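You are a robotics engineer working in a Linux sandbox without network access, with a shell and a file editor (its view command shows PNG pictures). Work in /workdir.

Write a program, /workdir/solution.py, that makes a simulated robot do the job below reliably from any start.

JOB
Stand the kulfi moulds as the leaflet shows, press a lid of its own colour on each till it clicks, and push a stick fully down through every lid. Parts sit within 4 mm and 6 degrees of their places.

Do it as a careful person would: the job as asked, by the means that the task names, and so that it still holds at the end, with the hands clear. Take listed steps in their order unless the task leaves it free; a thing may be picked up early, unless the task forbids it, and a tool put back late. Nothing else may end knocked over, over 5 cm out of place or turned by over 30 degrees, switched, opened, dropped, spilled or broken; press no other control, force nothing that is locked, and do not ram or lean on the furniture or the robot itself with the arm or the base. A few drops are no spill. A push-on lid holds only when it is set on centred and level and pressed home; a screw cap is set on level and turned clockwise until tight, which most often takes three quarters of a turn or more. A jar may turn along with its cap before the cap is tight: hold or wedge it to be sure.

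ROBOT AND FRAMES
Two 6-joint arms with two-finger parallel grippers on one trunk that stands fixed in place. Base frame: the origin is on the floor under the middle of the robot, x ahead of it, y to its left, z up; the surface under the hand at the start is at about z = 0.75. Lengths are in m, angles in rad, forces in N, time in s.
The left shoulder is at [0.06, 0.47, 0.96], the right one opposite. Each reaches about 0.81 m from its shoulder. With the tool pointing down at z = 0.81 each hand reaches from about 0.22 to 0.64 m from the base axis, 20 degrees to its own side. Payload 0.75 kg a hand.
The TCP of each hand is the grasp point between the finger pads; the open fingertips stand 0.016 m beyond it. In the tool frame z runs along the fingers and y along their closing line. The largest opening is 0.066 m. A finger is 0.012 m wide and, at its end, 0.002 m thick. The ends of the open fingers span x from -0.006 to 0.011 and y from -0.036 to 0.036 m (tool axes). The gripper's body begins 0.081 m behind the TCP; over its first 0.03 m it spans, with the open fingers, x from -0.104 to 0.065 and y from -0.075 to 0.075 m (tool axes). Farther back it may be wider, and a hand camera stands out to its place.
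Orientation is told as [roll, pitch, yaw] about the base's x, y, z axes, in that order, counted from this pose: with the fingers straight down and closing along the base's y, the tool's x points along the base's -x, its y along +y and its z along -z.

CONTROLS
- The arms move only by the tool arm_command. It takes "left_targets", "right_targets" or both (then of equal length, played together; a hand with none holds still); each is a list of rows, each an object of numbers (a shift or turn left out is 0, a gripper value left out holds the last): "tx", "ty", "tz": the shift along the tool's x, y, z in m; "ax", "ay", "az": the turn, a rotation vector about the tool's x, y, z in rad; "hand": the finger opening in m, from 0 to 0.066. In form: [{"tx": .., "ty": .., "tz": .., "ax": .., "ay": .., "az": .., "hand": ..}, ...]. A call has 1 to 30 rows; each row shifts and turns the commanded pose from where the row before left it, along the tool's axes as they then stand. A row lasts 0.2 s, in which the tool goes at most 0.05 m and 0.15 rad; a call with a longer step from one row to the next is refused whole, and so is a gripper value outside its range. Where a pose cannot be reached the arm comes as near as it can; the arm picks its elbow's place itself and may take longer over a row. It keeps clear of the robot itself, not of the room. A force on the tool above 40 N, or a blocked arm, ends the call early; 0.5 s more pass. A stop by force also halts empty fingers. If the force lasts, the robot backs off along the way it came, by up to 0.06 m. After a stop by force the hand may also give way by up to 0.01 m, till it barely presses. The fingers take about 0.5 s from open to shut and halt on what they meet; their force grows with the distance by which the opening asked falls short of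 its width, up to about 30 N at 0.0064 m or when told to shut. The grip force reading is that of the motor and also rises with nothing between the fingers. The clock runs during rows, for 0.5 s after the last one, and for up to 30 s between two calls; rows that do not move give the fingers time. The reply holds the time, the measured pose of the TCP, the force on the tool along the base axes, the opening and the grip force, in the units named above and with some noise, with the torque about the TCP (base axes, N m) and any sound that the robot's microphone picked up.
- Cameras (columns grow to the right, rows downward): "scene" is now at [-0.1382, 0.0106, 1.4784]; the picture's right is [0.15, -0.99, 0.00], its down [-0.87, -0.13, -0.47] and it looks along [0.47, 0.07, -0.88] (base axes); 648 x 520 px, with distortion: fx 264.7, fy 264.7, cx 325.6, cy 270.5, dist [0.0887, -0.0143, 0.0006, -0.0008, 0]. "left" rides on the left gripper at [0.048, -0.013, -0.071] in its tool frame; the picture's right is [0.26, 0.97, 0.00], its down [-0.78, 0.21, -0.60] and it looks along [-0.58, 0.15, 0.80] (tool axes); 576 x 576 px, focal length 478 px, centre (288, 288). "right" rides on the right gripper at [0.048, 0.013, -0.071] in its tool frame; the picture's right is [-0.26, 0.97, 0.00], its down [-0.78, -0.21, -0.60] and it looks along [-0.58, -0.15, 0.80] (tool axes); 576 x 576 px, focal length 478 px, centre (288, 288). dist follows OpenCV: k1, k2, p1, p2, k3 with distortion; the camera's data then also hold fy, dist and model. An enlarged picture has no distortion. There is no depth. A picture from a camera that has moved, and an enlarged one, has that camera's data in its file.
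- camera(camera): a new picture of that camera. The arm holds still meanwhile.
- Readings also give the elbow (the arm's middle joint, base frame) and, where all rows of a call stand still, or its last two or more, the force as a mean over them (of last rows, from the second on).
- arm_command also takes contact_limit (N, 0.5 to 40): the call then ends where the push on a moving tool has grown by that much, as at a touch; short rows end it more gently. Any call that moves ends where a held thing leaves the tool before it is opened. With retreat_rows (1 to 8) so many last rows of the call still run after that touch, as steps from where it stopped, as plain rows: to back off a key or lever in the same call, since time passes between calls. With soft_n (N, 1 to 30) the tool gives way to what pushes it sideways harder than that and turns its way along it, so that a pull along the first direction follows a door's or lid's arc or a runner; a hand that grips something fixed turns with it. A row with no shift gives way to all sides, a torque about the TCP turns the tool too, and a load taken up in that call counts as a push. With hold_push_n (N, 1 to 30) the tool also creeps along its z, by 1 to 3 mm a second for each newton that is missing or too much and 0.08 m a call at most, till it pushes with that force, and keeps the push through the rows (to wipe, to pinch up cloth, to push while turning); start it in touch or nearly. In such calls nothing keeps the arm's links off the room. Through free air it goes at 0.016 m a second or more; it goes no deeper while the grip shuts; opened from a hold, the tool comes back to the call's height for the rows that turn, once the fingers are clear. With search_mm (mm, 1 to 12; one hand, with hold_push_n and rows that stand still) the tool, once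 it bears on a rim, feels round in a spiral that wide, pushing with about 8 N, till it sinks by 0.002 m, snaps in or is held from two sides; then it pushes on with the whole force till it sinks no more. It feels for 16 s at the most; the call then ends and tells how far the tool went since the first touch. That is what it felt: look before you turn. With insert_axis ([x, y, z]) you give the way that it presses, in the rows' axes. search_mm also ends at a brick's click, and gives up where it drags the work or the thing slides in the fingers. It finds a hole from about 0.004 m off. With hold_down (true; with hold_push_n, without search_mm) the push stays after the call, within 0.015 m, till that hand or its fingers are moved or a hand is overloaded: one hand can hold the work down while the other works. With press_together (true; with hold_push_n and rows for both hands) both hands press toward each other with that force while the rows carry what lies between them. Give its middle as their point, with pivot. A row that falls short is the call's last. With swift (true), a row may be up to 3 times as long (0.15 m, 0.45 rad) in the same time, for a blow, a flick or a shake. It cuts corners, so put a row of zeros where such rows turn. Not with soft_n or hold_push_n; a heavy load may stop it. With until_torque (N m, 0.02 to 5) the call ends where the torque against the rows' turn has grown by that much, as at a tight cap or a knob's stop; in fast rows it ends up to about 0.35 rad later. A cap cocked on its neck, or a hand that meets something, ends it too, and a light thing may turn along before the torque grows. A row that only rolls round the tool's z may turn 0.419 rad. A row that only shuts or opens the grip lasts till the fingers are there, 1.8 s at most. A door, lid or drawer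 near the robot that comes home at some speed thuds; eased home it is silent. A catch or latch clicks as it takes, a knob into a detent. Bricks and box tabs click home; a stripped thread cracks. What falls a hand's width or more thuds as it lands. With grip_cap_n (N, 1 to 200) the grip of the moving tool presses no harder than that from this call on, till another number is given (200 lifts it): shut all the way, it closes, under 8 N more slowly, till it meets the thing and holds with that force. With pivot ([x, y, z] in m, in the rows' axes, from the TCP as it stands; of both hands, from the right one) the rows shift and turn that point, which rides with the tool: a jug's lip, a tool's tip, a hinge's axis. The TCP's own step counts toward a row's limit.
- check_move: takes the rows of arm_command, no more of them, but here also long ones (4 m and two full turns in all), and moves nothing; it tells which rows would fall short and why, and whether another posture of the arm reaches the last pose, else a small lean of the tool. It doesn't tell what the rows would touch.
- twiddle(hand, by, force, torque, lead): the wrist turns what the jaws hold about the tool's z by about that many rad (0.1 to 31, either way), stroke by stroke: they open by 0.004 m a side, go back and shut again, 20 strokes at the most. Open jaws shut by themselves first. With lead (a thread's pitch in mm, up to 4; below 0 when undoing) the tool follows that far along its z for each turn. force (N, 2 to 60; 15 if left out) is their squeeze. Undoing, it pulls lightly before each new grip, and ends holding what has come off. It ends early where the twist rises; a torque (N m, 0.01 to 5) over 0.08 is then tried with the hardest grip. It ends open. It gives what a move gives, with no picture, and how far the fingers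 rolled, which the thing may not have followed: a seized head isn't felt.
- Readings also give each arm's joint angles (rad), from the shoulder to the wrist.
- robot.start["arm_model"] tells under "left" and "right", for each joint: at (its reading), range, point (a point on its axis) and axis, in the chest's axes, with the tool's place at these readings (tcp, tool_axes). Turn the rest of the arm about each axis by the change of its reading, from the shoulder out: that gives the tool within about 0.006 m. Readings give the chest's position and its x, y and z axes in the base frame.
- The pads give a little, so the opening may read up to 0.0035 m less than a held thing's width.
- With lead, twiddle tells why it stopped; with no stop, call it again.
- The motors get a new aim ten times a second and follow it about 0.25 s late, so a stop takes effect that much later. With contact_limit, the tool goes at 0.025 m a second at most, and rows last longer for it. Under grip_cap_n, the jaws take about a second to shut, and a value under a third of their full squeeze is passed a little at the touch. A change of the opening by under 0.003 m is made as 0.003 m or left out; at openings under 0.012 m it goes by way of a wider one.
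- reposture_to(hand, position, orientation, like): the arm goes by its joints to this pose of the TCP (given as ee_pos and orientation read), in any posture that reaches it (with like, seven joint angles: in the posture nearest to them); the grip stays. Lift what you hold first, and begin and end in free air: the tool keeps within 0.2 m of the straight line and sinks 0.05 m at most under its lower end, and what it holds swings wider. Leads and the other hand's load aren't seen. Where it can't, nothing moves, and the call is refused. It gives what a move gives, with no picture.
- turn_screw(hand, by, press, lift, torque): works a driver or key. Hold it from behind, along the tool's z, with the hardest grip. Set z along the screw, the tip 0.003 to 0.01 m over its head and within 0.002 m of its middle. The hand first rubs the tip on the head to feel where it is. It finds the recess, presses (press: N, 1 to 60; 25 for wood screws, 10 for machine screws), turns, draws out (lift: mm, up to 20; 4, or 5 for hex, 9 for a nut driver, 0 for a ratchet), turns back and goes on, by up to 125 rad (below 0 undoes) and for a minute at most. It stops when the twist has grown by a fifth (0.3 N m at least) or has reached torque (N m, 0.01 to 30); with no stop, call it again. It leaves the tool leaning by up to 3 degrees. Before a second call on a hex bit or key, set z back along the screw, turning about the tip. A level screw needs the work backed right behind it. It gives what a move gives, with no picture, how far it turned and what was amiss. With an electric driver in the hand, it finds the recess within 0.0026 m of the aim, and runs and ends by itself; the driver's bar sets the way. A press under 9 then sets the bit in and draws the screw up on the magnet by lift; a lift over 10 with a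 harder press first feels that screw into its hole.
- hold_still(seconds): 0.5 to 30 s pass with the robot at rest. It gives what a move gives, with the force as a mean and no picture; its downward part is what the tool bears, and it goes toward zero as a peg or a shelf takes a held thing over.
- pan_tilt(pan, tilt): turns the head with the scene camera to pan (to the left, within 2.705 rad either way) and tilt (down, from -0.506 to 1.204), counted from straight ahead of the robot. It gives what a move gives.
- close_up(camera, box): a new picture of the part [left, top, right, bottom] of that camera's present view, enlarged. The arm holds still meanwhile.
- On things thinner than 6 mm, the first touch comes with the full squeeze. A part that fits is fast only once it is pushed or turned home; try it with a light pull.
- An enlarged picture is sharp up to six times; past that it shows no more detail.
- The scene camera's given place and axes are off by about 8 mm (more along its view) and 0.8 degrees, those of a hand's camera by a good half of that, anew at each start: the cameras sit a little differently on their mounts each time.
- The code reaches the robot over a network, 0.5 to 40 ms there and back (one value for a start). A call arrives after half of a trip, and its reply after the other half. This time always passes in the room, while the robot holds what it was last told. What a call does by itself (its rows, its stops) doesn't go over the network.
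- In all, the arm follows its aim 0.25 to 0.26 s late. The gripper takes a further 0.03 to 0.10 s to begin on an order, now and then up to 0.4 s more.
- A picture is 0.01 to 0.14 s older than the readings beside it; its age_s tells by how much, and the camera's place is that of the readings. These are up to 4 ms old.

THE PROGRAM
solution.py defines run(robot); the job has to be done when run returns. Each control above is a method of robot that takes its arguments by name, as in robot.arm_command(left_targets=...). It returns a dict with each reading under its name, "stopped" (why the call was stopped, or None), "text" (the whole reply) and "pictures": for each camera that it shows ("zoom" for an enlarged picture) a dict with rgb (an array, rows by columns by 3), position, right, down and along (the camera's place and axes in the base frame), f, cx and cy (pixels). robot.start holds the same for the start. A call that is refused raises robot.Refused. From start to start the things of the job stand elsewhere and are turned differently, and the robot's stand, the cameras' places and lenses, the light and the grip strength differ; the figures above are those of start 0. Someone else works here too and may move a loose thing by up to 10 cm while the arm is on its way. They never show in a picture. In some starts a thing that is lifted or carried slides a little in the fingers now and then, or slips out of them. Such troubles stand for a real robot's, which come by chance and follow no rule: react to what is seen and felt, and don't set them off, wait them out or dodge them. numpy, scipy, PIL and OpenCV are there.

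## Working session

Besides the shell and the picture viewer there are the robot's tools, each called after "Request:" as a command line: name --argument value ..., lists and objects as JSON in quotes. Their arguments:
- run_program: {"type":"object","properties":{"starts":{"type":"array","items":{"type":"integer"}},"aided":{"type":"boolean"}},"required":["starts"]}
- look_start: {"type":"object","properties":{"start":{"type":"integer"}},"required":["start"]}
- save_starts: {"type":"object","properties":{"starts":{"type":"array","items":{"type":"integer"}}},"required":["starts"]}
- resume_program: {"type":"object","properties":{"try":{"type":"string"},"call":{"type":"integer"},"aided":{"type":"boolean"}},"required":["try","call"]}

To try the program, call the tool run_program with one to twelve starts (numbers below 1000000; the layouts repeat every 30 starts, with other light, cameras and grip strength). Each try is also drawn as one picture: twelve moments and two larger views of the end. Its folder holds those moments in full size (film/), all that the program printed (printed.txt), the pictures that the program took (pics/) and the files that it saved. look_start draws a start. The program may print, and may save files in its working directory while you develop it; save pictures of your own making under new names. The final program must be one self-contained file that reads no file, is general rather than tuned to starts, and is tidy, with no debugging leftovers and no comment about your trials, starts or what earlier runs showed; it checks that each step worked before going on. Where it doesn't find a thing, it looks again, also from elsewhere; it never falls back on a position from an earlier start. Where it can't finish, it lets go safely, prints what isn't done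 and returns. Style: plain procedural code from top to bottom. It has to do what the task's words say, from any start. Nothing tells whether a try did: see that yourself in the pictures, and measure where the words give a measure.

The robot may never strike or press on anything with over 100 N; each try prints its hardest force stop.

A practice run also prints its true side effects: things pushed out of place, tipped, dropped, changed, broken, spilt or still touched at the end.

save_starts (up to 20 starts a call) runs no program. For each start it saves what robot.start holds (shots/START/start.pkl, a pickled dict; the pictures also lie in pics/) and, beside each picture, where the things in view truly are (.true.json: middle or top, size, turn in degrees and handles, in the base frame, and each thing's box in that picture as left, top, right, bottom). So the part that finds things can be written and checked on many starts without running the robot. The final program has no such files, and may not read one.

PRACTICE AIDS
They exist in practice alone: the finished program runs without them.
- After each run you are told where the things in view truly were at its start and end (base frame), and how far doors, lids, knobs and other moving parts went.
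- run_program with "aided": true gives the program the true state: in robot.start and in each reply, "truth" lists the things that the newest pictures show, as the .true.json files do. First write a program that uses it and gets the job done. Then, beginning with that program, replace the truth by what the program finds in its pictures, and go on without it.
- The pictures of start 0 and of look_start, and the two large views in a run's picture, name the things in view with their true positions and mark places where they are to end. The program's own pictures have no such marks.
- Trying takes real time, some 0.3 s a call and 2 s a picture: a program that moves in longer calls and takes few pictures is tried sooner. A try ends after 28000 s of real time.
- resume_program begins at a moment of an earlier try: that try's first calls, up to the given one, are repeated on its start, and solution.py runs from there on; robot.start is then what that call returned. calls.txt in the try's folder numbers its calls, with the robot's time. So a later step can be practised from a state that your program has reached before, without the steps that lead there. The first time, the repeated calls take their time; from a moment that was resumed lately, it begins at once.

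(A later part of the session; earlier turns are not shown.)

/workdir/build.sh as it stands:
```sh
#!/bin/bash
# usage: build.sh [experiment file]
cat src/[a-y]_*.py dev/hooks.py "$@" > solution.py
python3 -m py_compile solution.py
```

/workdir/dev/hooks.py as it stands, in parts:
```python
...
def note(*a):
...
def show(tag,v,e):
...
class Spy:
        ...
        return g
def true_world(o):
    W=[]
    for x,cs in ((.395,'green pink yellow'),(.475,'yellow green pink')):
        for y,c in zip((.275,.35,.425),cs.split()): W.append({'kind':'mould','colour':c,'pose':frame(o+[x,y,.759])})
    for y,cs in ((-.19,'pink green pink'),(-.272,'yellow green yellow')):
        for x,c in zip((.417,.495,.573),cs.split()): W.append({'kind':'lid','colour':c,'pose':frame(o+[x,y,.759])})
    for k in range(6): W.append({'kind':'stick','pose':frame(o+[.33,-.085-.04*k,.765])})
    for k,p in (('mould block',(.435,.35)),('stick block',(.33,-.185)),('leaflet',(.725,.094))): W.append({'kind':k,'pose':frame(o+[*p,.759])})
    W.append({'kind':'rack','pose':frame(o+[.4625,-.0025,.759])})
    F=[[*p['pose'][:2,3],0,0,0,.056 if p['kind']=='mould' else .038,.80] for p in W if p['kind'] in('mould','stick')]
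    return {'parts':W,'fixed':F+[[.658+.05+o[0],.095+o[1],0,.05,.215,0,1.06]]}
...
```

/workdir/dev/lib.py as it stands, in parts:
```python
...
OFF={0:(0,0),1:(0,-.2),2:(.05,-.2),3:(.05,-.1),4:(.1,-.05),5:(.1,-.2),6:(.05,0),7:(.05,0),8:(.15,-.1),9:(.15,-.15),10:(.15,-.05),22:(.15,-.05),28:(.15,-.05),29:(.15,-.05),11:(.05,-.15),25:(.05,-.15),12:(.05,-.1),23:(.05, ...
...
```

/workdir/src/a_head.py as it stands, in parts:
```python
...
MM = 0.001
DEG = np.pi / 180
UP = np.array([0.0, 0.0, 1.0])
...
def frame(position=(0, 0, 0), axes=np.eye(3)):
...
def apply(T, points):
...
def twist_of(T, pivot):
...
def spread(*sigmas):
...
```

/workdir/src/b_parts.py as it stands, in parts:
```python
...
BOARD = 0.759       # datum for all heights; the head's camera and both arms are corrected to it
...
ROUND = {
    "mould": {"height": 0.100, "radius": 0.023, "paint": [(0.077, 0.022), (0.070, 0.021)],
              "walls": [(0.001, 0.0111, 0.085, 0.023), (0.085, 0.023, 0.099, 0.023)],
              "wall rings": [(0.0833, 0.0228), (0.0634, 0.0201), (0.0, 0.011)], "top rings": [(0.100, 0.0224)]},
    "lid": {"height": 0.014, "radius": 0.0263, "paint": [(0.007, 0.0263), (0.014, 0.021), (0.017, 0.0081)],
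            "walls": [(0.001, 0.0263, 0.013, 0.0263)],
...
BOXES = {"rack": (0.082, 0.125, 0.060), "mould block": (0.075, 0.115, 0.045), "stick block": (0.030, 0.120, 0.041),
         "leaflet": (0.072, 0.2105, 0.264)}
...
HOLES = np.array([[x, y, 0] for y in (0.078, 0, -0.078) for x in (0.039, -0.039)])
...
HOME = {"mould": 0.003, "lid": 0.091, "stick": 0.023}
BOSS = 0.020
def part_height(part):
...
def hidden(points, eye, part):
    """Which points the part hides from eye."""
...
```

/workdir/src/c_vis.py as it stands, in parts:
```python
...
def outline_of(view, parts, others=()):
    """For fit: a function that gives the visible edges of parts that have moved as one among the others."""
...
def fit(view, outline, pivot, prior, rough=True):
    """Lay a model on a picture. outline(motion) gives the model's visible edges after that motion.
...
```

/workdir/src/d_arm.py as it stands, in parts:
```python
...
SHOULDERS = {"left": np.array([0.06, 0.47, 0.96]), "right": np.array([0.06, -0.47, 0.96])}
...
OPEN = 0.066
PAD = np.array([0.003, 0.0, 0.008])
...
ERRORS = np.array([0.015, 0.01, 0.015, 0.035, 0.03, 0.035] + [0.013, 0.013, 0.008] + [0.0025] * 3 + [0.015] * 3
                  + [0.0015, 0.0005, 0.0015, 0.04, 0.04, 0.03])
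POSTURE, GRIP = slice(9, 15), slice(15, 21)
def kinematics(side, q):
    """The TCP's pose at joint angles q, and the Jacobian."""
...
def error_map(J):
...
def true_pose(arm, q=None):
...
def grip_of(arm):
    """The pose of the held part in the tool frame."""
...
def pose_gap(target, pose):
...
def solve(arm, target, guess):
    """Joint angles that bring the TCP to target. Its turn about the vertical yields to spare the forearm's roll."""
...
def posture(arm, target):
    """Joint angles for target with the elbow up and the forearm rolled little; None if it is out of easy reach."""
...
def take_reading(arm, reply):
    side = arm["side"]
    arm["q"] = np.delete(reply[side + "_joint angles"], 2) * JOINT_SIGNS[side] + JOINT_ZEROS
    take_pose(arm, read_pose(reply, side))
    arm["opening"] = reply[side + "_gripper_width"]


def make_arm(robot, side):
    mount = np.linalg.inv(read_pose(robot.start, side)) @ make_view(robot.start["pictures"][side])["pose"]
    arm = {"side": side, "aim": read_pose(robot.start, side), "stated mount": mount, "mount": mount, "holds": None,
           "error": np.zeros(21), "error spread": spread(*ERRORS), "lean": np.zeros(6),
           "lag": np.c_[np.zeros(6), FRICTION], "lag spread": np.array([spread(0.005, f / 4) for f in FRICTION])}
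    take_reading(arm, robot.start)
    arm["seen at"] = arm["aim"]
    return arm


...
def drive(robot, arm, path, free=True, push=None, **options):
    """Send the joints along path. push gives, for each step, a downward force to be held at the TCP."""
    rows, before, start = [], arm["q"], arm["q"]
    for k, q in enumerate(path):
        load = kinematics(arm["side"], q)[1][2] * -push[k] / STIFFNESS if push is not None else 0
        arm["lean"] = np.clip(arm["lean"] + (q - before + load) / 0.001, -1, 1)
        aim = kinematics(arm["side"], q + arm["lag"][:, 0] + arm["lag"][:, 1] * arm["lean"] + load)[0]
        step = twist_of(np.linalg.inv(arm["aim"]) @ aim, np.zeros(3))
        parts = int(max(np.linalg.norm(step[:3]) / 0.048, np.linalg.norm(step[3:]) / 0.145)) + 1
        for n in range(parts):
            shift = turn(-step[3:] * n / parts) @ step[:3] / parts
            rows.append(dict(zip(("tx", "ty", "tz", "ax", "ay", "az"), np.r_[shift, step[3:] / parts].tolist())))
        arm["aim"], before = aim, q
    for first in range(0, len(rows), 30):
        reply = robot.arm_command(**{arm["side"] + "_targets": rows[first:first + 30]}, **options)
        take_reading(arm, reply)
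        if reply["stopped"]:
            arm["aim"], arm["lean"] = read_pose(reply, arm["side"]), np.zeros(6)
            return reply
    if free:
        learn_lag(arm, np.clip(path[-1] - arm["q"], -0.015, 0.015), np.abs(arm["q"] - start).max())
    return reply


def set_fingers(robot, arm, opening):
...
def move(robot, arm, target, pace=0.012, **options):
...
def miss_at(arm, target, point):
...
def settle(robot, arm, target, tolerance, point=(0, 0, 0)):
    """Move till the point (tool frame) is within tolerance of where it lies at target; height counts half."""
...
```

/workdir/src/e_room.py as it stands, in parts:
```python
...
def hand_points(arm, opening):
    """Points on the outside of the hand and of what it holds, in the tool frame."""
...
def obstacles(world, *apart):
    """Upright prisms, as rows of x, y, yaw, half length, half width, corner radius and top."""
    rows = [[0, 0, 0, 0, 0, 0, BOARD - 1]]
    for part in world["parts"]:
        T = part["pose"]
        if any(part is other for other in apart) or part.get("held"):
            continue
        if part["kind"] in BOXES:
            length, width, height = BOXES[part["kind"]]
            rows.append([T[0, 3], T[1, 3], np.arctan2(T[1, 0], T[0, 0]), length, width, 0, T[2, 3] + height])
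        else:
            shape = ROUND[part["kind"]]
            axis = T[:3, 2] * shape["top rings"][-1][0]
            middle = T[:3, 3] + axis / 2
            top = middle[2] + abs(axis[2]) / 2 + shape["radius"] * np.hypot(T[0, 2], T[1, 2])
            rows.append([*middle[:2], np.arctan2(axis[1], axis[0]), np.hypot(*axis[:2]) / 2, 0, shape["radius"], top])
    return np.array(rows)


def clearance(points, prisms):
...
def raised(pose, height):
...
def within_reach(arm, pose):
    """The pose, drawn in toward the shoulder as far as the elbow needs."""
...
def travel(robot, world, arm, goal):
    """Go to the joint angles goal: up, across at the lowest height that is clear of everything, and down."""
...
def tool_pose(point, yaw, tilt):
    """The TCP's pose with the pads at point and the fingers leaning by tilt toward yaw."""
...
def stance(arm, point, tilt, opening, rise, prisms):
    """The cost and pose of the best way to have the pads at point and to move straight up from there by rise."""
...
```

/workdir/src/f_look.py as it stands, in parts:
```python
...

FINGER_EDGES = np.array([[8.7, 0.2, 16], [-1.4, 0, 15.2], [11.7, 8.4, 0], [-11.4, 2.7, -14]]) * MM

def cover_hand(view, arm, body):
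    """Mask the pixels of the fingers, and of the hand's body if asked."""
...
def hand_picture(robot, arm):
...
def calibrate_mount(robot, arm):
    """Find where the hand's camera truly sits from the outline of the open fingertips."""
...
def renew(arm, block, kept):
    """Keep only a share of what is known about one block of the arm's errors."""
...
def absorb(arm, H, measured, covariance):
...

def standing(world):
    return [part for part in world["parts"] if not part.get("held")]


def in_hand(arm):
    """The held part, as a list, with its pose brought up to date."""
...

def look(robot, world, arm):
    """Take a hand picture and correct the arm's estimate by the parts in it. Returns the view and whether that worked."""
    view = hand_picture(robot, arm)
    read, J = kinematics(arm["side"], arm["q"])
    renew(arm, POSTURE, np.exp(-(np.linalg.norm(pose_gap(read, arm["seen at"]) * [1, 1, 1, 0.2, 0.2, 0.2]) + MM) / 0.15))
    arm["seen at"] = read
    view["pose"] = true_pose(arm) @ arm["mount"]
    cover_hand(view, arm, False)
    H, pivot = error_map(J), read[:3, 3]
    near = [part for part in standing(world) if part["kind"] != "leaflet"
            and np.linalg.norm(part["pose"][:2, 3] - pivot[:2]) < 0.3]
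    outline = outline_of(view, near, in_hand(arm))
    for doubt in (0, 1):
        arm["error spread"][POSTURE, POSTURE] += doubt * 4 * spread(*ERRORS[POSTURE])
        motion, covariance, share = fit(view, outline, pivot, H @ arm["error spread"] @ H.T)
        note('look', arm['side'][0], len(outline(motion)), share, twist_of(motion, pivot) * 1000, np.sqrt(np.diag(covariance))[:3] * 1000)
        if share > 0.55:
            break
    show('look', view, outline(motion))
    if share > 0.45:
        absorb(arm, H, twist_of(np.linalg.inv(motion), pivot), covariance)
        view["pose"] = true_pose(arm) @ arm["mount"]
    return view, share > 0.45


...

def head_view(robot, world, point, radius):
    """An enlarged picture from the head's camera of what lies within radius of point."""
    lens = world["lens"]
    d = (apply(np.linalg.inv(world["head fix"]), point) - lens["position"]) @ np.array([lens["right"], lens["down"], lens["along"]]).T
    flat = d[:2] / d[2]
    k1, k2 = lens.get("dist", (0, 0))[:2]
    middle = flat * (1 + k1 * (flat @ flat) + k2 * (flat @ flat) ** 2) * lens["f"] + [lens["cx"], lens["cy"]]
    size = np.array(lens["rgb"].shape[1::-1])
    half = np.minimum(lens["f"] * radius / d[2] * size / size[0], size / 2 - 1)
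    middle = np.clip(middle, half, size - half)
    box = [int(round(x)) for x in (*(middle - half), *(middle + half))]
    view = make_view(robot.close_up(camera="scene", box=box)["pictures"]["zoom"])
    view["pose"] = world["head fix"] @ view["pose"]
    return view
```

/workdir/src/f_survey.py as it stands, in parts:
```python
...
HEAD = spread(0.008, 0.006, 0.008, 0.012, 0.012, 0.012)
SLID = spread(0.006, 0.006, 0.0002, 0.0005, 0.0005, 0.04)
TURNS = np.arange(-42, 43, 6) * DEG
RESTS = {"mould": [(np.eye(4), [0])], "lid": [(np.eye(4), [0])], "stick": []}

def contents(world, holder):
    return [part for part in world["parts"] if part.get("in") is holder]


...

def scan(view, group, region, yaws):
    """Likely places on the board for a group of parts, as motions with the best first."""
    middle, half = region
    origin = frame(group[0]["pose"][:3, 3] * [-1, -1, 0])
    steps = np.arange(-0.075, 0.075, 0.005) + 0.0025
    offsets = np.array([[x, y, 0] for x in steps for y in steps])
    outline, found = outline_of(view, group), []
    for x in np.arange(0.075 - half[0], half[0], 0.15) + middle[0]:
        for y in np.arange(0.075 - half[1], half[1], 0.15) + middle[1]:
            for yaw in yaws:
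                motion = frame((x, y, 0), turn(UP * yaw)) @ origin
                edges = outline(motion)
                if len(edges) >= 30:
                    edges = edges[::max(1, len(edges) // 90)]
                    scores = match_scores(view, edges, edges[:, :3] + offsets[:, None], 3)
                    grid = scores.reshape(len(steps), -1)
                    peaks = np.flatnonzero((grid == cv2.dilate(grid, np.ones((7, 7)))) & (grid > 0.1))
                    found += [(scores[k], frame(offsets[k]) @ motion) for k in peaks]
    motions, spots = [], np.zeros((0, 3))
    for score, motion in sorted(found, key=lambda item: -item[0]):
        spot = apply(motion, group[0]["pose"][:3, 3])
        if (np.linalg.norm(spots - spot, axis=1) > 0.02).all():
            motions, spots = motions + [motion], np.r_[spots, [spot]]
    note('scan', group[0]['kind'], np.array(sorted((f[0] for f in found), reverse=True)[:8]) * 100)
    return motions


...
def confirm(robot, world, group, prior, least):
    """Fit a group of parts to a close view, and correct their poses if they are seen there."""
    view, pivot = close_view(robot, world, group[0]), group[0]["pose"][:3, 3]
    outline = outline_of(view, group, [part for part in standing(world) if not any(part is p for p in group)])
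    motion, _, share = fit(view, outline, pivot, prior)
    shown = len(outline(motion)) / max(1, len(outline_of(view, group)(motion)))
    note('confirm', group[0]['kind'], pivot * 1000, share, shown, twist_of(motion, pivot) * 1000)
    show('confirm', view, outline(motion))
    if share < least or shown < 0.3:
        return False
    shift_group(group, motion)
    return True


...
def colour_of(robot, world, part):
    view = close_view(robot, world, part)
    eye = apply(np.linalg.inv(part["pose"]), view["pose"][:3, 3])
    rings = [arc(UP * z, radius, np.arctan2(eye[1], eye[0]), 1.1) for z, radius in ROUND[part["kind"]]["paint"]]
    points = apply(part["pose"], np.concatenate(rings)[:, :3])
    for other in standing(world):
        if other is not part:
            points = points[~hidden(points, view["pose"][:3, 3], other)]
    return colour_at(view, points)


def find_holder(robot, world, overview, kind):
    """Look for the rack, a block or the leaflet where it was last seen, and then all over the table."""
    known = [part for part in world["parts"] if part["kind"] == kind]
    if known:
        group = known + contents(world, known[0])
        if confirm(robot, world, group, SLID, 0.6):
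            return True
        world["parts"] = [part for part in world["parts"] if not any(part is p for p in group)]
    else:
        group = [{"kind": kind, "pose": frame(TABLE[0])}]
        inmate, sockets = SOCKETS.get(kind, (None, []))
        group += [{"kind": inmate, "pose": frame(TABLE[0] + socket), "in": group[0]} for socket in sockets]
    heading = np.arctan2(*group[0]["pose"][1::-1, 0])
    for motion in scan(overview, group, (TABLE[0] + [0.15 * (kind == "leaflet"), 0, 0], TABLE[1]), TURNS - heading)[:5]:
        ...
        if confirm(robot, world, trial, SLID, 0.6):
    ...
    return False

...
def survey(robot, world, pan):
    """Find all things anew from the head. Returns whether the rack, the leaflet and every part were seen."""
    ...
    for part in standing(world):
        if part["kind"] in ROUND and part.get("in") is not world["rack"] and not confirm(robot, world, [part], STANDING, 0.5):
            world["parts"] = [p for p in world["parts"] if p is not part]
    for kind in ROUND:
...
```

```bash
cd /workdir && python3 - <<'E'
p='src/d_arm.py'; s=open(p).read()
s=s.replace('''"mount": mount, "holds": None,
           "error": np.zeros(21), "error spread": spread(*ERRORS), "lean": np.zeros(6),''','''"mount": mount,
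           "holds": None, "parked": False, "clicks": 0,
           "error": np.zeros(21), "error spread": spread(*ERRORS), "lean": np.zeros(6),''')
s=s.replace('''    arm["opening"] = reply[side + "_gripper_width"]
''','''    arm["opening"] = reply[side + "_gripper_width"]
    arm["clicks"] += any(word in text for text in reply.get("text", "").splitlines() if text.startswith("heard")
                         for word in ("snap", "click"))
''')
s=s.replace('''    rows, before, start = [], arm["q"], arm["q"]
''','''    rows, before, start, arm["parked"] = [], arm["q"], arm["q"], False
''')
open(p,'w').write(s)

p='src/f_look.py'; s=open(p).read()
i=s.index('def look('); j=s.index('def head_view')
s=s[:i]+'''def hand_view(robot, arm):
    view = hand_picture(robot, arm)
    view["pose"] = true_pose(arm) @ arm["mount"]
    cover_hand(view, arm, False)
    return view


def look(view, world, arm):
    """Correct the arm's estimate, and the view's pose, by the parts in a hand view. Returns whether they fit."""
    read, J = kinematics(arm["side"], arm["q"])
    renew(arm, POSTURE, np.exp(-(np.linalg.norm(pose_gap(read, arm["seen at"]) * [1, 1, 1, 0.2, 0.2, 0.2]) + MM) / 0.15))
    arm["seen at"] = read
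    view["pose"] = true_pose(arm) @ arm["mount"]
    H, pivot = error_map(J), read[:3, 3]
    near = [part for part in standing(world) if part["kind"] != "leaflet"
            and np.linalg.norm(part["pose"][:2, 3] - pivot[:2]) < 0.3]
    outline = outline_of(view, near, in_hand(arm))
    if len(outline(np.eye(4))) < 50:
        note('look: few points')
        return False
    for doubt in (0, 4):
        prior = arm["error spread"].copy()
        prior[POSTURE, POSTURE] += doubt * spread(*ERRORS[POSTURE])
        motion, covariance, share = fit(view, outline, pivot, H @ prior @ H.T)
        note('look', arm['side'][0], len(outline(motion)), share, twist_of(motion, pivot) * 1000, np.sqrt(np.diag(covariance))[:3] * 1000)
        if share > 0.55:
            break
    show('look', view, outline(motion))
    if share > 0.48:
        arm["error spread"] = prior
        absorb(arm, H, twist_of(np.linalg.inv(motion), pivot), covariance)
        view["pose"] = true_pose(arm) @ arm["mount"]
    return share > 0.48


def refit(view, world, group, prior, others=()):
    """Correct the poses of a group of parts, as one, by a view. Returns whether they were seen there."""
    outline = outline_of(view, group, without(standing(world), group) + list(others))
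    pivot = apply(group[0]["pose"], UP * part_height(group[0]))
    motion, covariance, share = fit(view, outline, pivot, prior)
    note('refit', group[0]['kind'], len(outline(motion)), share, twist_of(motion, pivot) * 1000, np.sqrt(np.diag(covariance))[:3] * 1000)
    show('refit', view, outline(motion))
    if share > 0.5:
        shift_group(group, motion)
    return share > 0.5


def see_held(view, world, arm, from_hand):
    """Correct the pose of the held part by a hand view or a head view. Returns whether it was seen."""
    pose = true_pose(arm)
    H = error_map(kinematics(arm["side"], arm["q"])[1]) * (not from_hand)
    H[:3, 15:18] = H[3:, 18:] = pose[:3, :3]
    outline = outline_of(view, in_hand(arm), standing(world))
    pivot = apply(pose, PAD)
    for doubt in (0, 1, 9) if from_hand else (0,):
        prior = arm["error spread"].copy()
        prior[GRIP, GRIP] += doubt * SLIPPED
        motion, covariance, share = fit(view, outline, pivot, H @ prior @ H.T)
        note('held', from_hand, len(outline(motion)), share, twist_of(motion, pivot) * 1000, np.sqrt(np.diag(covariance))[:3] * 1000)
        if share > 0.6:
            break
    show('held', view, outline(motion))
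    if share > 0.5:
        arm["error spread"] = prior
        absorb(arm, H, twist_of(motion, pivot), covariance)
    return share > 0.5


'''+s[j:]
s=s.replace('''def standing(world):
    return [part for part in world["parts"] if not part.get("held")]
''','''def without(parts, group):
    return [part for part in parts if not any(part is other for other in group)]


def standing(world):
    return [part for part in world["parts"] if not part.get("held")]


def with_contents(world, holder):
    return [holder] + [part for part in standing(world) if part.get("in") is holder]


def shift_group(group, motion):
    for part in group:
        part["pose"] = motion @ part["pose"]
''')
s=s.replace('''FINGER_EDGES =''','''# How far a part may be from where it is thought to be: on its support, as the hand sees it, and in the fingers.
FLAT = spread(0.002, 0.002, 0.0002, 0.002, 0.002, 0.001)
STANDING = spread(0.002, 0.002, 0.001, 0.005, 0.005, 0.001)
LEANING = spread(0.003, 0.003, 0.003, 0.05, 0.05, 0.001)
SLID = spread(0.006, 0.006, 0.0002, 0.0005, 0.0005, 0.04)
SLIPPED = spread(0.002, 0.0002, 0.002, 0.01, 0.05, 0.01)
FINGER_EDGES =''')
open(p,'w').write(s)

p='src/f_survey.py'; s=open(p).read()
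s=s.replace('SLID = spread(0.006, 0.006, 0.0002, 0.0005, 0.0005, 0.04)\n','')
i=s.index('def contents'); j=s.index('def scan')
s=s[:i]+s[j:]
s=s.replace('[part for part in standing(world) if not any(part is p for p in group)])','without(standing(world), group))')
s=s.replace('group = known + contents(world, known[0])','group = with_contents(world, known[0])')
s=s.replace('world["parts"] = [part for part in world["parts"] if not any(part is p for p in group)]','world["parts"] = without(world["parts"], group)')
s=s.replace('world["parts"] = [p for p in world["parts"] if p is not part]','world["parts"] = without(world["parts"], [part])')
s=s.replace('confirm(robot, world, [part], STANDING, 0.5)','confirm(robot, world, [part], FLAT, 0.5)')
s=s.replace('''    for other in standing(world):
        if other is not part:
            points = points[~hidden(points, view["pose"][:3, 3], other)]
''','''    for other in without(standing(world), [part]):
        points = points[~hidden(points, view["pose"][:3, 3], other)]
''')
open(p,'w').write(s)

p='src/e_room.py'; s=open(p).read()
s=s.replace('''    for part in world["parts"]:
        T = part["pose"]
        if any(part is other for other in apart) or part.get("held"):
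            continue
''','''    for part in without(standing(world), apart):
        T = part["pose"]
''')
open(p,'w').write(s)
E
cat > src/g_plan.py <<'E'


# ---------------------------------------------------------------- choosing how to carry a part

# For each kind: the heights at which to grip it, the opening to approach with, and how far it must rise to come free.
GRIPS = {"mould": ((0.086,), OPEN, 0.050), "lid": ((0.0115,), OPEN, 0.025), "stick": ((0.070, 0.095, 0.120), 0.026, 0.040)}
TILTS = np.array([20, 12, 28, 4, 36, 44, 50, 56, -8, 62, 68]) * DEG
DETOUR = 8      # the cost of setting a part down on the way, for the other arm to take


def plan(world, arm, part, source, target, rise):
    """The cheapest way for the arm to take the part from source and set it on target, coming from rise above that."""
    heights, opening, lift = GRIPS[part["kind"]]
    prisms = obstacles(world, part, *below(world, target))
    best = {"cost": np.inf}
    for height in heights:
        for tilt in TILTS:
            cost = ((tilt - 18 * DEG) / (16 * DEG)) ** 2 + (height - heights[0]) / 0.02
            if cost < best["cost"]:
                cost += stance(arm, target + UP * height, tilt, opening, rise, prisms)[0]
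            if cost < best["cost"]:
                here, take = stance(arm, source + UP * height, tilt, opening, lift, prisms)
                if cost + here < best["cost"]:
                    best = {"cost": cost + here, "arm": arm, "part": part, "take": take, "height": height, "via": None}
    return best


def below(world, target):
    """The mould, if any, that a lid or stick at target belongs to."""
    return [part for part in standing(world) if part["kind"] == "mould" and np.linalg.norm(part["pose"][:2, 3] - target[:2]) < 0.01]


def free_spots(world):
    """Free places among the things on the board, those first that suit both arms."""
    corners = [apply(part["pose"], np.multiply(BOXES[part["kind"]], (a, b, 0)))[:2]
               for part in world["parts"] if part["kind"] in BOXES for a in (-1, 1) for b in (-1, 1)]
    hull, prisms, spots = cv2.convexHull(np.float32(corners)), obstacles(world), []
    grid = [np.array([x, y, BOARD]) for x in np.arange(0.25, 0.65, 0.005) for y in np.arange(-0.2, 0.21, 0.01)]
    for spot in sorted(grid, key=lambda spot: max(np.linalg.norm(spot - shoulder) for shoulder in SHOULDERS.values())):
        if len(spots) < 6 and all(np.linalg.norm(spot - other) > 0.035 for other in spots) \
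                and cv2.pointPolygonTest(hull, spot[:2].tolist(), True) > 0.003 and clearance(spot[None], prisms) > 0.047:
            spots.append(spot)
    return spots


def choose(world, parts, target, rise):
    """The best way to bring one of the parts to target, directly or by way of a free spot."""
    def best_of(part, source, target, rise):
        return min((plan(world, arm, part, source, target, rise) for arm in world["arms"]), key=lambda way: way["cost"])

    best = min((best_of(part, part["pose"][:3, 3], target, rise) for part in parts), key=lambda way: way["cost"])
    if best["cost"] > 1.5 * DETOUR and parts[0]["kind"] != "stick":
        for spot in free_spots(world):
            rest = best_of(parts[0], spot, target, rise)["cost"] + DETOUR
            for part in parts:
                if rest < best["cost"] and not part.get("relayed"):
                    way = best_of(part, part["pose"][:3, 3], spot, 0.02)
                    if way["cost"] + rest < best["cost"]:
                        best = dict(way, cost=way["cost"] + rest, via=spot)
    return best
E
cat > src/h_act.py <<'E'


# ---------------------------------------------------------------- picking up and setting down

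def go_to(robot, world, arm, pose):
    goal = posture(arm, pose)
    return travel(robot, world, arm, solve(arm, pose, arm["q"]) if goal is None else goal)


def park(robot, world, arms):
    for arm in arms:
        if not arm["parked"]:
            shoulder = SHOULDERS[arm["side"]]
            point = shoulder + [0.30, np.copysign(0.02, shoulder[1]), 0.10]
            tilt = grip_tilt(arm) if arm["holds"] else 10 * DEG
            arm["parked"] = go_to(robot, world, arm, tool_pose(point, 0, tilt))


def viewpoint(world, arm, pose):
    """A pose a little back from pose and well clear of everything, from which the hand's camera sees the place."""
    pose, prisms = pose @ frame(-0.04 * UP), obstacles(world)
    while clearance(apply(pose, hand_points(arm, arm["opening"])), prisms) < 0.016 + np.sqrt(arm["error spread"][8, 8]):
        pose = raised(pose, 0.005)
    return within_reach(arm, pose)


def pads_on(part, height, R):
    return frame(apply(part["pose"], UP * height) - R @ PAD, R)


def get_bearings(robot, world, arm, pose):
    """Before an arm's first task: calibrate its camera, and correct it by a wide view from above pose."""
    for rise in (0.08, 0.05, 0.11):
        go_to(robot, world, arm, within_reach(arm, raised(pose @ frame(-0.04 * UP), rise)))
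        if calibrate_mount(robot, arm) and look(hand_view(robot, arm), world, arm):
            return True
    arm["mount"] = arm["stated mount"]
    return False


def sight(robot, world, arm, part, prior):
    view = hand_view(robot, arm)
    return look(view, world, arm) and refit(view, world, [part], prior)


def grasp(robot, world, arm, part, height, R):
    """Close the fingers on the part at that height. Returns whether it is between them."""
    park(robot, world, without(world["arms"], [arm]))
    if arm["opening"] < OPEN - 2 * MM:
        set_fingers(robot, arm, OPEN)
    above = viewpoint(world, arm, pads_on(part, height, R))
    if arm["mount"] is arm["stated mount"] and not get_bearings(robot, world, arm, above):
        return False
    if not (go_to(robot, world, arm, above) and sight(robot, world, arm, part, STANDING)):
        return False
    if GRIPS[part["kind"]][1] < OPEN:
        set_fingers(robot, arm, GRIPS[part["kind"]][1])
    if not (go_to(robot, world, arm, raised(pads_on(part, height, R), 0.006)) and sight(robot, world, arm, part, STANDING)):
        return False
    settle(robot, arm, pads_on(part, height, true_pose(arm)[:3, :3]), 1.2 * MM, PAD)
    note('pre-close', miss_at(arm, pads_on(part, height, true_pose(arm)[:3, :3]), PAD) * 1000)
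    return close_on(robot, arm, part, height)


def close_on(robot, arm, part, height):
    arm["grip"] = np.linalg.inv(true_pose(arm)) @ part["pose"]
    arm["grip"][1, 3] -= apply(arm["grip"], UP * height)[1]
    renew(arm, GRIP, 0)
    set_fingers(robot, arm, 0)
    arm["holds"], part["held"], part["in"] = part, True, None
    return still_holds(arm)


def still_holds(arm):
    """Whether the fingers are as far apart as the held part is wide; if not, the part counts as let go."""
    if arm["holds"] and not 0.45 < arm["opening"] / (2 * ROUND[arm["holds"]["kind"]]["radius"]) < 1.2:
        note('LOST', arm["opening"])
        in_hand(arm)[0]["held"], arm["holds"] = False, None
    return bool(arm["holds"])


def pick_up(robot, world, way):
    arm, part = way["arm"], way["part"]
    if not grasp(robot, world, arm, part, way["height"], way["take"][:3, :3]):
        return False
    move(robot, arm, raised(true_pose(arm), GRIPS[part["kind"]][2]), free=False)
    return still_holds(arm) and see_held(hand_view(robot, arm), world, arm, True)


def grip_tilt(arm):
    """How far the fingers lean when the held part is upright."""
    axis = grip_of(arm)[:3, 2]
    return np.arctan2(-axis[0], -axis[2])


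def holding_at(arm, foot, R=None):
    """The TCP's pose that stands the held part upright with its foot there."""
    grip, R = grip_of(arm), true_pose(arm)[:3, :3] if R is None else R
    R = Rotation.align_vectors([UP], [R @ grip[:3, 2]])[0].as_matrix() @ R
    return frame(foot - R @ grip[:3, 3], R)


def hover(robot, world, arm, base, point, gap, tolerance):
    """Hold the part upright, with its foot by gap above a point of base, and check that with both cameras."""
    part = arm["holds"]
    target = apply(base["pose"], point)
    pads = target + UP * apply(np.linalg.inv(grip_of(arm)), PAD)[2]
    pose = stance(arm, pads, grip_tilt(arm), GRIPS[part["kind"]][1], gap, obstacles(world, *below(world, target)))[1]
    if pose is None or not go_to(robot, world, arm, within_reach(arm, holding_at(arm, target + UP * (gap + 0.02), pose[:3, :3]))):
        return False
    for attempt in range(5):
        if not still_holds(arm):
            return False
        head = head_view(robot, world, target + UP * 0.03, 0.2 if attempt == 0 else 0.12)
        cover_hand(head, arm, True)
        if attempt == 0 and not refit(head, world, with_contents(world, world["rack"]), SLID, in_hand(arm)):
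            return False
        view = hand_view(robot, arm)
        seen = look(view, world, arm)
        if base["kind"] in ROUND:
            refit(head, world, [base], FLAT, in_hand(arm))
            refit(view, world, [base], STANDING, in_hand(arm))
        seen = see_held(view, world, arm, True) and seen
        seen = see_held(head, world, arm, False) or seen
        target = apply(base["pose"], point)
        miss = in_hand(arm)[0]["pose"][:3, 3] - target - UP * gap
        note('hover', attempt, seen, miss * 1000, 'grip', arm['error'][GRIP] * 1000)
        tell(robot, part, base)
        if not seen:
            return False
        if attempt and np.linalg.norm(miss * [1, 1, 0.2]) < tolerance * (1 + attempt / 4):
            return True
        settle(robot, arm, holding_at(arm, target + UP * gap), tolerance * 0.7, grip_of(arm)[:3, 3])
    return False


def lower(robot, arm, foot):
    """Lower the held part straight down to foot. Returns how far short of that it stays."""
    move(robot, arm, holding_at(arm, foot), pace=0.007, free=False)
    if not still_holds(arm):
        return np.inf
    note('lower', (in_hand(arm)[0]["pose"][:3, 3] - foot) * 1000)
    return in_hand(arm)[0]["pose"][2, 3] - foot[2]


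def let_go(robot, arm, pose, holder):
    """Open the fingers; the part is then expected at pose."""
    part, arm["holds"] = arm["holds"], None
    part.update({"held": False, "pose": pose, "in": holder})
    set_fingers(robot, arm, min(OPEN, arm["opening"] + 0.004))
    set_fingers(robot, arm, GRIPS[part["kind"]][1])
    return part


def sits_right(robot, world, arm, part, most_off, most_lean):
    """Look whether a part that was just let go stands where it is expected."""
    view, trial = hand_view(robot, arm), dict(part)
    look(view, world, arm)
    if not refit(view, {"parts": without(world["parts"], [part])}, [trial], LEANING):
        return False
    top = UP * part_height(part)
    off, lean = apply(trial["pose"], top) - apply(part["pose"], top), np.arccos(min(1, trial["pose"][2, 2]))
    note('sits', off * 1000, lean / DEG)
    tell(robot, trial)
    right = np.linalg.norm(off) < most_off and lean < most_lean
    part["pose"] = frame(off * [1, 1, 0]) @ part["pose"] if right else trial["pose"]
    return right


def set_on_board(robot, world, arm, spot):
    board = {"kind": "board", "pose": frame(spot)}
    if not hover(robot, world, arm, board, np.zeros(3), 0.010, 0.003) or lower(robot, arm, spot - UP * 0.003) > 0.008:
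        return False
    part = let_go(robot, arm, frame(in_hand(arm)[0]["pose"][:3, 3] * [1, 1, 0] + UP * BOARD), None)
    part["relayed"] = True
    move(robot, arm, true_pose(arm) @ frame(-0.025 * UP))
    return sits_right(robot, world, arm, part, 0.008, 5 * DEG)


def fetch(robot, world, kind, colour, target, rise):
    """Get a fitting part into a hand that can bring it to target. Returns that arm, or None."""
    for arm in world["arms"]:
        if arm["holds"]:
            return arm
    for _ in range(2):
        parts = [part for part in world["parts"] if part["kind"] == kind and part.get("colour") == colour
                 and part.get("in") is not world["rack"]]
        way = choose(world, parts, target, rise) if parts else {"cost": np.inf}
        if way["cost"] == np.inf:
            return None
        note('PLAN', kind, colour, way['arm']['side'], np.degrees(np.arccos(-way['take'][2, 2])), way['cost'], way['via'] is not None and way['via'] * 1000)
        if not pick_up(robot, world, way):
            return None
        if way["via"] is None:
            return way["arm"]
        if not set_on_board(robot, world, way["arm"], way["via"]):
            return None
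    return None


def press(robot, arm, pose):
    """From pose, push straight down harder and harder till something clicks. Returns whether it did."""
    q, clicks, force = solve(arm, pose, arm["q"]), arm["clicks"], 0
    for level in (6, 16, 22, 26, 30, 34):
        reply = drive(robot, arm, [q] * 4, free=False, push=np.interp(range(4), (-1, 2), (force, level)))
        force = level
        note('press', level, pose_gap(true_pose(arm), pose) * 1000, np.array(reply[arm['side'] + '_force']))
        if reply["stopped"] or arm["clicks"] > clicks or true_pose(arm)[2, 3] < pose[2, 3] - 0.03:
            break
    drive(robot, arm, [q] * 3, free=False, push=[force / 2 * (not reply["stopped"]), 0, 0])
    return arm["clicks"] > clicks
E
cat > src/i_job.py <<'E'


# ---------------------------------------------------------------- the steps of the job

FINGER_CORNER = np.array([0.008, 0.0, 0.016])


def stand_mould(robot, world, place):
    rack, point = world["rack"], place["hole"] + UP * HOME["mould"]
    arm = fetch(robot, world, "mould", place["colour"], apply(rack["pose"], point), 0.07)
    if not (arm and hover(robot, world, arm, rack, point, 0.068, 0.002)):
        return False
    home = apply(rack["pose"], point)
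    if any(lower(robot, arm, home + UP * height) > 0.006 for height in (0.045, 0.012, -0.002)):
        return False
    mould = let_go(robot, arm, frame(home), rack)
    move(robot, arm, true_pose(arm) @ frame(-0.025 * UP))
    if not sits_right(robot, world, arm, mould, 0.004, 5 * DEG):
        mould["in"] = None
        return False
    place["mould"] = mould
    return True


def press_lid(robot, world, place):
    mould, rim = place["mould"], UP * ROUND["mould"]["height"]
    arm = fetch(robot, world, "lid", place["colour"], apply(mould["pose"], rim) - UP * 0.008, 0.025)
    if not (arm and hover(robot, world, arm, mould, rim, 0.012, 0.001)):
        return False
    home = apply(mould["pose"], rim) + UP * (HOME["lid"] - HOME["mould"]) - rim
    clicks = arm["clicks"]
    if any(lower(robot, arm, home + UP * height) > 0.009 for height in (0.008, -0.002)):
        return False
    lid = let_go(robot, arm, frame(home), world["rack"])
    R, top = true_pose(arm)[:3, :3], UP * ROUND["lid"]["height"]
    move(robot, arm, frame(apply(lid["pose"], top) + UP * 0.014 - R @ FINGER_CORNER, R))
    if not sits_right(robot, world, arm, lid, 0.003, 4 * DEG):
        lid["in"] = None
        return False
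    set_fingers(robot, arm, 0.024)
    for _ in range(3):
        pose = frame(apply(lid["pose"], top) - R @ FINGER_CORNER, R)
        settle(robot, arm, raised(pose, 0.005), 0.0015, FINGER_CORNER)
        if arm["clicks"] > clicks or press(robot, arm, pose):
            break
    move(robot, arm, raised(pose, 0.016), free=False)
    set_fingers(robot, arm, OPEN)
    if not (sits_right(robot, world, arm, lid, 0.003, 4 * DEG) and arm["clicks"] > clicks):
        lid["in"] = None
        return False
    place["lid"] = lid
    return True


def push_stick(robot, world, place):
    lid = place["lid"]
    arm = fetch(robot, world, "stick", None, apply(lid["pose"], UP * -0.016), 0.05)
    if not (arm and hover(robot, world, arm, lid, UP * BOSS, 0.007, 0.001)):
        return False
    mouth = apply(lid["pose"], UP * BOSS)
    depth = apply(np.linalg.inv(grip_of(arm)), PAD)[2] - 0.02
    if any(lower(robot, arm, mouth - UP * down) > 0.005 for down in (0.008, 0.016, depth)):
        return False
    stick = let_go(robot, arm, frame(mouth * [1, 1, 0] + UP * (BOARD + HOME["stick"])), world["rack"])
    pose = pads_on(stick, 0.125, true_pose(arm)[:3, :3])
    settle(robot, arm, pose, 0.0015, PAD)
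    sits_right(robot, world, arm, stick, 0.01, 5 * DEG)
    close_on(robot, arm, stick, 0.125)
    press(robot, arm, true_pose(arm))
    if arm["holds"]:
        let_go(robot, arm, in_hand(arm)[0]["pose"], world["rack"])
    move(robot, arm, raised(true_pose(arm), 0.02))
    sits_right(robot, world, arm, stick, 0.01, 5 * DEG)
    place["stick"] = stick
    return True
E
python3 - <<'E'
p='/workdir/dev/hooks.py'; s=open(p).read()
s=s[:s.index('def true_world')]
s+='''def truth_of(robot,part):
    c=apply(part['pose'],UP*{'mould':.05,'lid':.01,'stick':.0675}[part['kind']])
    t=min((t for t in robot.truth or [] if part['kind'] in t['name']),key=lambda t:np.linalg.norm(t['centre']-c),default=None)
    return t,(None if t is None else (c-t['centre'])*1000)
def tell(robot,part,base=None):
    t,e=truth_of(robot,part)
    if t:
        b=truth_of(robot,base)[1] if base and base['kind'] in ROUND else None
        note('TRUTH',t['name'],'est-true',e,'base',b,'tilt',t['tilt'],'est tilt',float(np.degrees(np.arccos(min(1,part['pose'][2,2])))),t['foot_top_z'])
'''
open(p,'w').write(s)
E
cat > dev/x4.py <<'E'
def run(robot):
    robot=Spy(robot)
    world={'parts':[],'head fix':np.eye(4),'rack':None,'colours':None,'arms':[make_arm(robot,s) for s in SHOULDERS]}
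    park(robot,world,world['arms'])
    note('SURVEY',survey(robot,world,0.0))
    places=[{'hole':h,'colour':c} for h,c in zip(HOLES,world['colours'])]
    for step in (stand_mould,press_lid,push_stick):
        for k in (0,5):
            ok=step(robot,world,places[k]); note('STEP',step.__name__,k,ok)
            if not ok: return
    park(robot,world,world['arms'])
    show('end',head_view(robot,world,world['rack']['pose'][:3,3]+UP*.08,.17),[])
    for t in robot.truth: note(t['name'],t['centre'],t['tilt'],t['foot_top_z'])
E
./build.sh dev/x4.py && cd dev && cat > t12.py <<'E'
from fake import *
for s in (0,1,8,10,14):
    W=true_world(s); print(s,[np.round(x[:2]-OFF[s],3).tolist() for x in free_spots({'parts':W})])
E
python3 t12.py
```

```text
0 [[0.315, 0.0], [0.315, 0.04], [0.32, 0.08], [0.325, 0.12], [0.33, 0.16], [0.365, 0.17]]
1 [[0.335, 0.19], [0.37, 0.18], [0.33, 0.15], [0.405, 0.18], [0.325, 0.11], [0.44, 0.18]]
8 [[0.325, 0.1], [0.32, 0.06], [0.33, 0.14], [0.315, 0.02], [0.335, 0.18], [0.37, 0.17]]
10 [[0.32, 0.05], [0.315, 0.01], [0.325, 0.09], [0.33, 0.13], [0.33, 0.17], [0.365, 0.17]]
14 [[0.315, 0.0], [0.315, 0.04], [0.32, 0.08], [0.325, 0.12], [0.33, 0.16], [0.365, 0.17]]
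```

```bash
cd /workdir && python3 - <<'E'
p='src/g_plan.py'; s=open(p).read()
i=s.index('    grid = [np.array([x, y, BOARD])'); j=s.index('    return spots')
s=s[:i]+'''    rated = []
    for spot in (np.array([x, y, BOARD]) for x in np.arange(0.25, 0.65, 0.005) for y in np.arange(-0.2, 0.21, 0.01)):
        inside = cv2.pointPolygonTest(hull, spot[:2].tolist(), True)
        if inside > 0.003 and clearance(spot[None], prisms) > 0.047:
            rated.append((max(np.linalg.norm(spot - s) for s in SHOULDERS.values()) - 1.5 * min(inside, 0.03), spot))
    for _, spot in sorted(rated, key=lambda item: item[0]):
        if len(spots) < 6 and all(np.linalg.norm(spot - other) > 0.035 for other in spots):
            spots.append(spot)
'''+s[j:]
open(p,'w').write(s)
E
./build.sh dev/x4.py && cd dev && python3 t12.py
```

```text
0 [[0.33, 0.0], [0.33, 0.04], [0.33, 0.08], [0.33, 0.12], [0.35, 0.16], [0.595, 0.0]]
1 [[0.36, 0.18], [0.395, 0.18], [0.34, 0.15], [0.43, 0.18], [0.465, 0.18], [0.33, 0.11]]
8 [[0.33, 0.1], [0.33, 0.06], [0.335, 0.14], [0.355, 0.17], [0.33, 0.02], [0.39, 0.17]]
10 [[0.33, 0.05], [0.33, 0.01], [0.33, 0.09], [0.33, 0.13], [0.35, 0.16], [0.385, 0.17]]
14 [[0.33, 0.0], [0.33, 0.04], [0.33, 0.08], [0.33, 0.12], [0.35, 0.16], [0.385, 0.17]]
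```

Request:
run_program --starts '[0,8]' --aided true

```text
start 0: the program ran to its end; ended at 310 s after 224 calls; force stops 0; side effects: none; picture: runs/016_start0/film.png
truly, at the start (base frame, m): green kulfi mould middle [0.475, 0.35, 0.809], turned -90.0 degrees; bamboo stick middle [0.33, -0.085, 0.832], turned -90.0 degrees; green kulfi mould middle [0.395, 0.275, 0.809], turned -90.0 degrees; bamboo stick middle [0.33, -0.125, 0.832], turned -90.0 degrees; yellow kulfi mould middle [0.395, 0.425, 0.809], turned -90.0 degrees; bamboo stick middle [0.33, -0.165, 0.832], turned -90.0 degrees; yellow kulfi mould middle [0.475, 0.275, 0.809], turned -90.0 degrees; bamboo stick middle [0.33, -0.205, 0.832], turned -90.0 degrees; pink kulfi mould middle [0.475, 0.425, 0.809], turned -90.0 degrees; bamboo stick middle [0.33, -0.245, 0.832], turned -90.0 degrees; pink kulfi mould middle [0.395, 0.35, 0.809], turned -90.0 degrees; bamboo stick middle [0.33, -0.285, 0.832], turned -90.0 degrees; green kulfi lid middle [0.495, -0.19, 0.769], turned 0.0 degrees; green kulfi lid middle [0.495, -0.272, 0.769], turned 0.0 degrees; yellow kulfi lid middle [0.573, -0.272, 0.769], turned 0.0 degrees; yellow kulfi lid middle [0.417, -0.272, 0.769], turned -90.0 degrees
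truly, at the end (base frame, m): green kulfi mould middle [0.475, 0.35, 0.809], turned -90.0 degrees; bamboo stick middle [0.5, 0.075, 0.849], turned -62.0 degrees; green kulfi mould middle [0.5, 0.076, 0.812], turned -71.0 degrees; bamboo stick middle [0.329, -0.124, 0.832], turned -90.0 degrees; yellow kulfi mould middle [0.395, 0.425, 0.809], turned -90.0 degrees; bamboo stick middle [0.329, -0.164, 0.832], turned -90.0 degrees; yellow kulfi mould middle [0.475, 0.275, 0.809], turned -90.0 degrees; bamboo stick middle [0.329, -0.204, 0.832], turned -90.0 degrees; pink kulfi mould middle [0.475, 0.425, 0.809], turned -90.0 degrees; bamboo stick middle [0.328, -0.244, 0.832], turned -90.0 degrees; pink kulfi mould middle [0.424, -0.08, 0.812], turned 168.0 degrees; bamboo stick middle [0.423, -0.08, 0.849], turned -113.0 degrees; green kulfi lid middle [0.495, -0.19, 0.769], turned 0.0 degrees; green kulfi lid middle [0.5, 0.076, 0.86], turned 29.0 degrees; yellow kulfi lid middle [0.573, -0.272, 0.769], turned 0.0 degrees; yellow kulfi lid middle [0.417, -0.272, 0.769], turned -90.0 degrees

start 8: the program ran to its end; ended at 196 s after 128 calls; force stops 0; side effects: kf lid1 is still touched; picture: runs/016_start8/film.png
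truly, at the start (base frame, m): green kulfi mould middle [0.625, 0.25, 0.809], turned -90.0 degrees; bamboo stick middle [0.48, -0.185, 0.832], turned -90.0 degrees; green kulfi mould middle [0.545, 0.175, 0.809], turned -90.0 degrees; bamboo stick middle [0.48, -0.225, 0.832], turned -90.0 degrees; yellow kulfi mould middle [0.545, 0.325, 0.809], turned -90.0 degrees; bamboo stick middle [0.48, -0.265, 0.832], turned -90.0 degrees; yellow kulfi mould middle [0.625, 0.175, 0.809], turned -90.0 degrees; bamboo stick middle [0.48, -0.305, 0.832], turned -90.0 degrees; pink kulfi mould middle [0.625, 0.325, 0.809], turned -90.0 degrees; bamboo stick middle [0.48, -0.345, 0.832], turned -90.0 degrees; pink kulfi mould middle [0.545, 0.25, 0.809], turned -90.0 degrees; bamboo stick middle [0.48, -0.385, 0.832], turned -90.0 degrees; green kulfi lid middle [0.645, -0.29, 0.769], turned 0.0 degrees; green kulfi lid middle [0.645, -0.372, 0.769], turned 0.0 degrees; yellow kulfi lid middle [0.723, -0.372, 0.769], turned 0.0 degrees; yellow kulfi lid middle [0.567, -0.372, 0.769], turned -90.0 degrees
truly, at the end (base frame, m): green kulfi mould middle [0.625, 0.25, 0.809], turned -90.0 degrees; bamboo stick middle [0.48, -0.185, 0.832], turned -90.0 degrees; green kulfi mould middle [0.652, -0.025, 0.812], turned -83.0 degrees; bamboo stick middle [0.48, -0.225, 0.832], turned -90.0 degrees; yellow kulfi mould middle [0.545, 0.325, 0.809], turned -90.0 degrees; bamboo stick middle [0.48, -0.265, 0.832], turned -90.0 degrees; yellow kulfi mould middle [0.625, 0.175, 0.809], turned -90.0 degrees; bamboo stick middle [0.48, -0.305, 0.832], turned -90.0 degrees; pink kulfi mould middle [0.573, -0.181, 0.812], turned -127.0 degrees; bamboo stick middle [0.48, -0.345, 0.832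], turned -90.0 degrees; pink kulfi mould middle [0.545, 0.25, 0.809], turned -90.0 degrees; green kulfi lid middle [0.645, -0.29, 0.769], turned 0.0 degrees; green kulfi lid middle [0.652, -0.025, 0.885], turned -46.0 degrees; yellow kulfi lid middle [0.723, -0.372, 0.769], turned 0.0 degrees; yellow kulfi lid middle [0.567, -0.372, 0.769], turned -90.0 degrees; pink kulfi lid middle [0.567, -0.29, 0.769], turned -90.0 degrees
```

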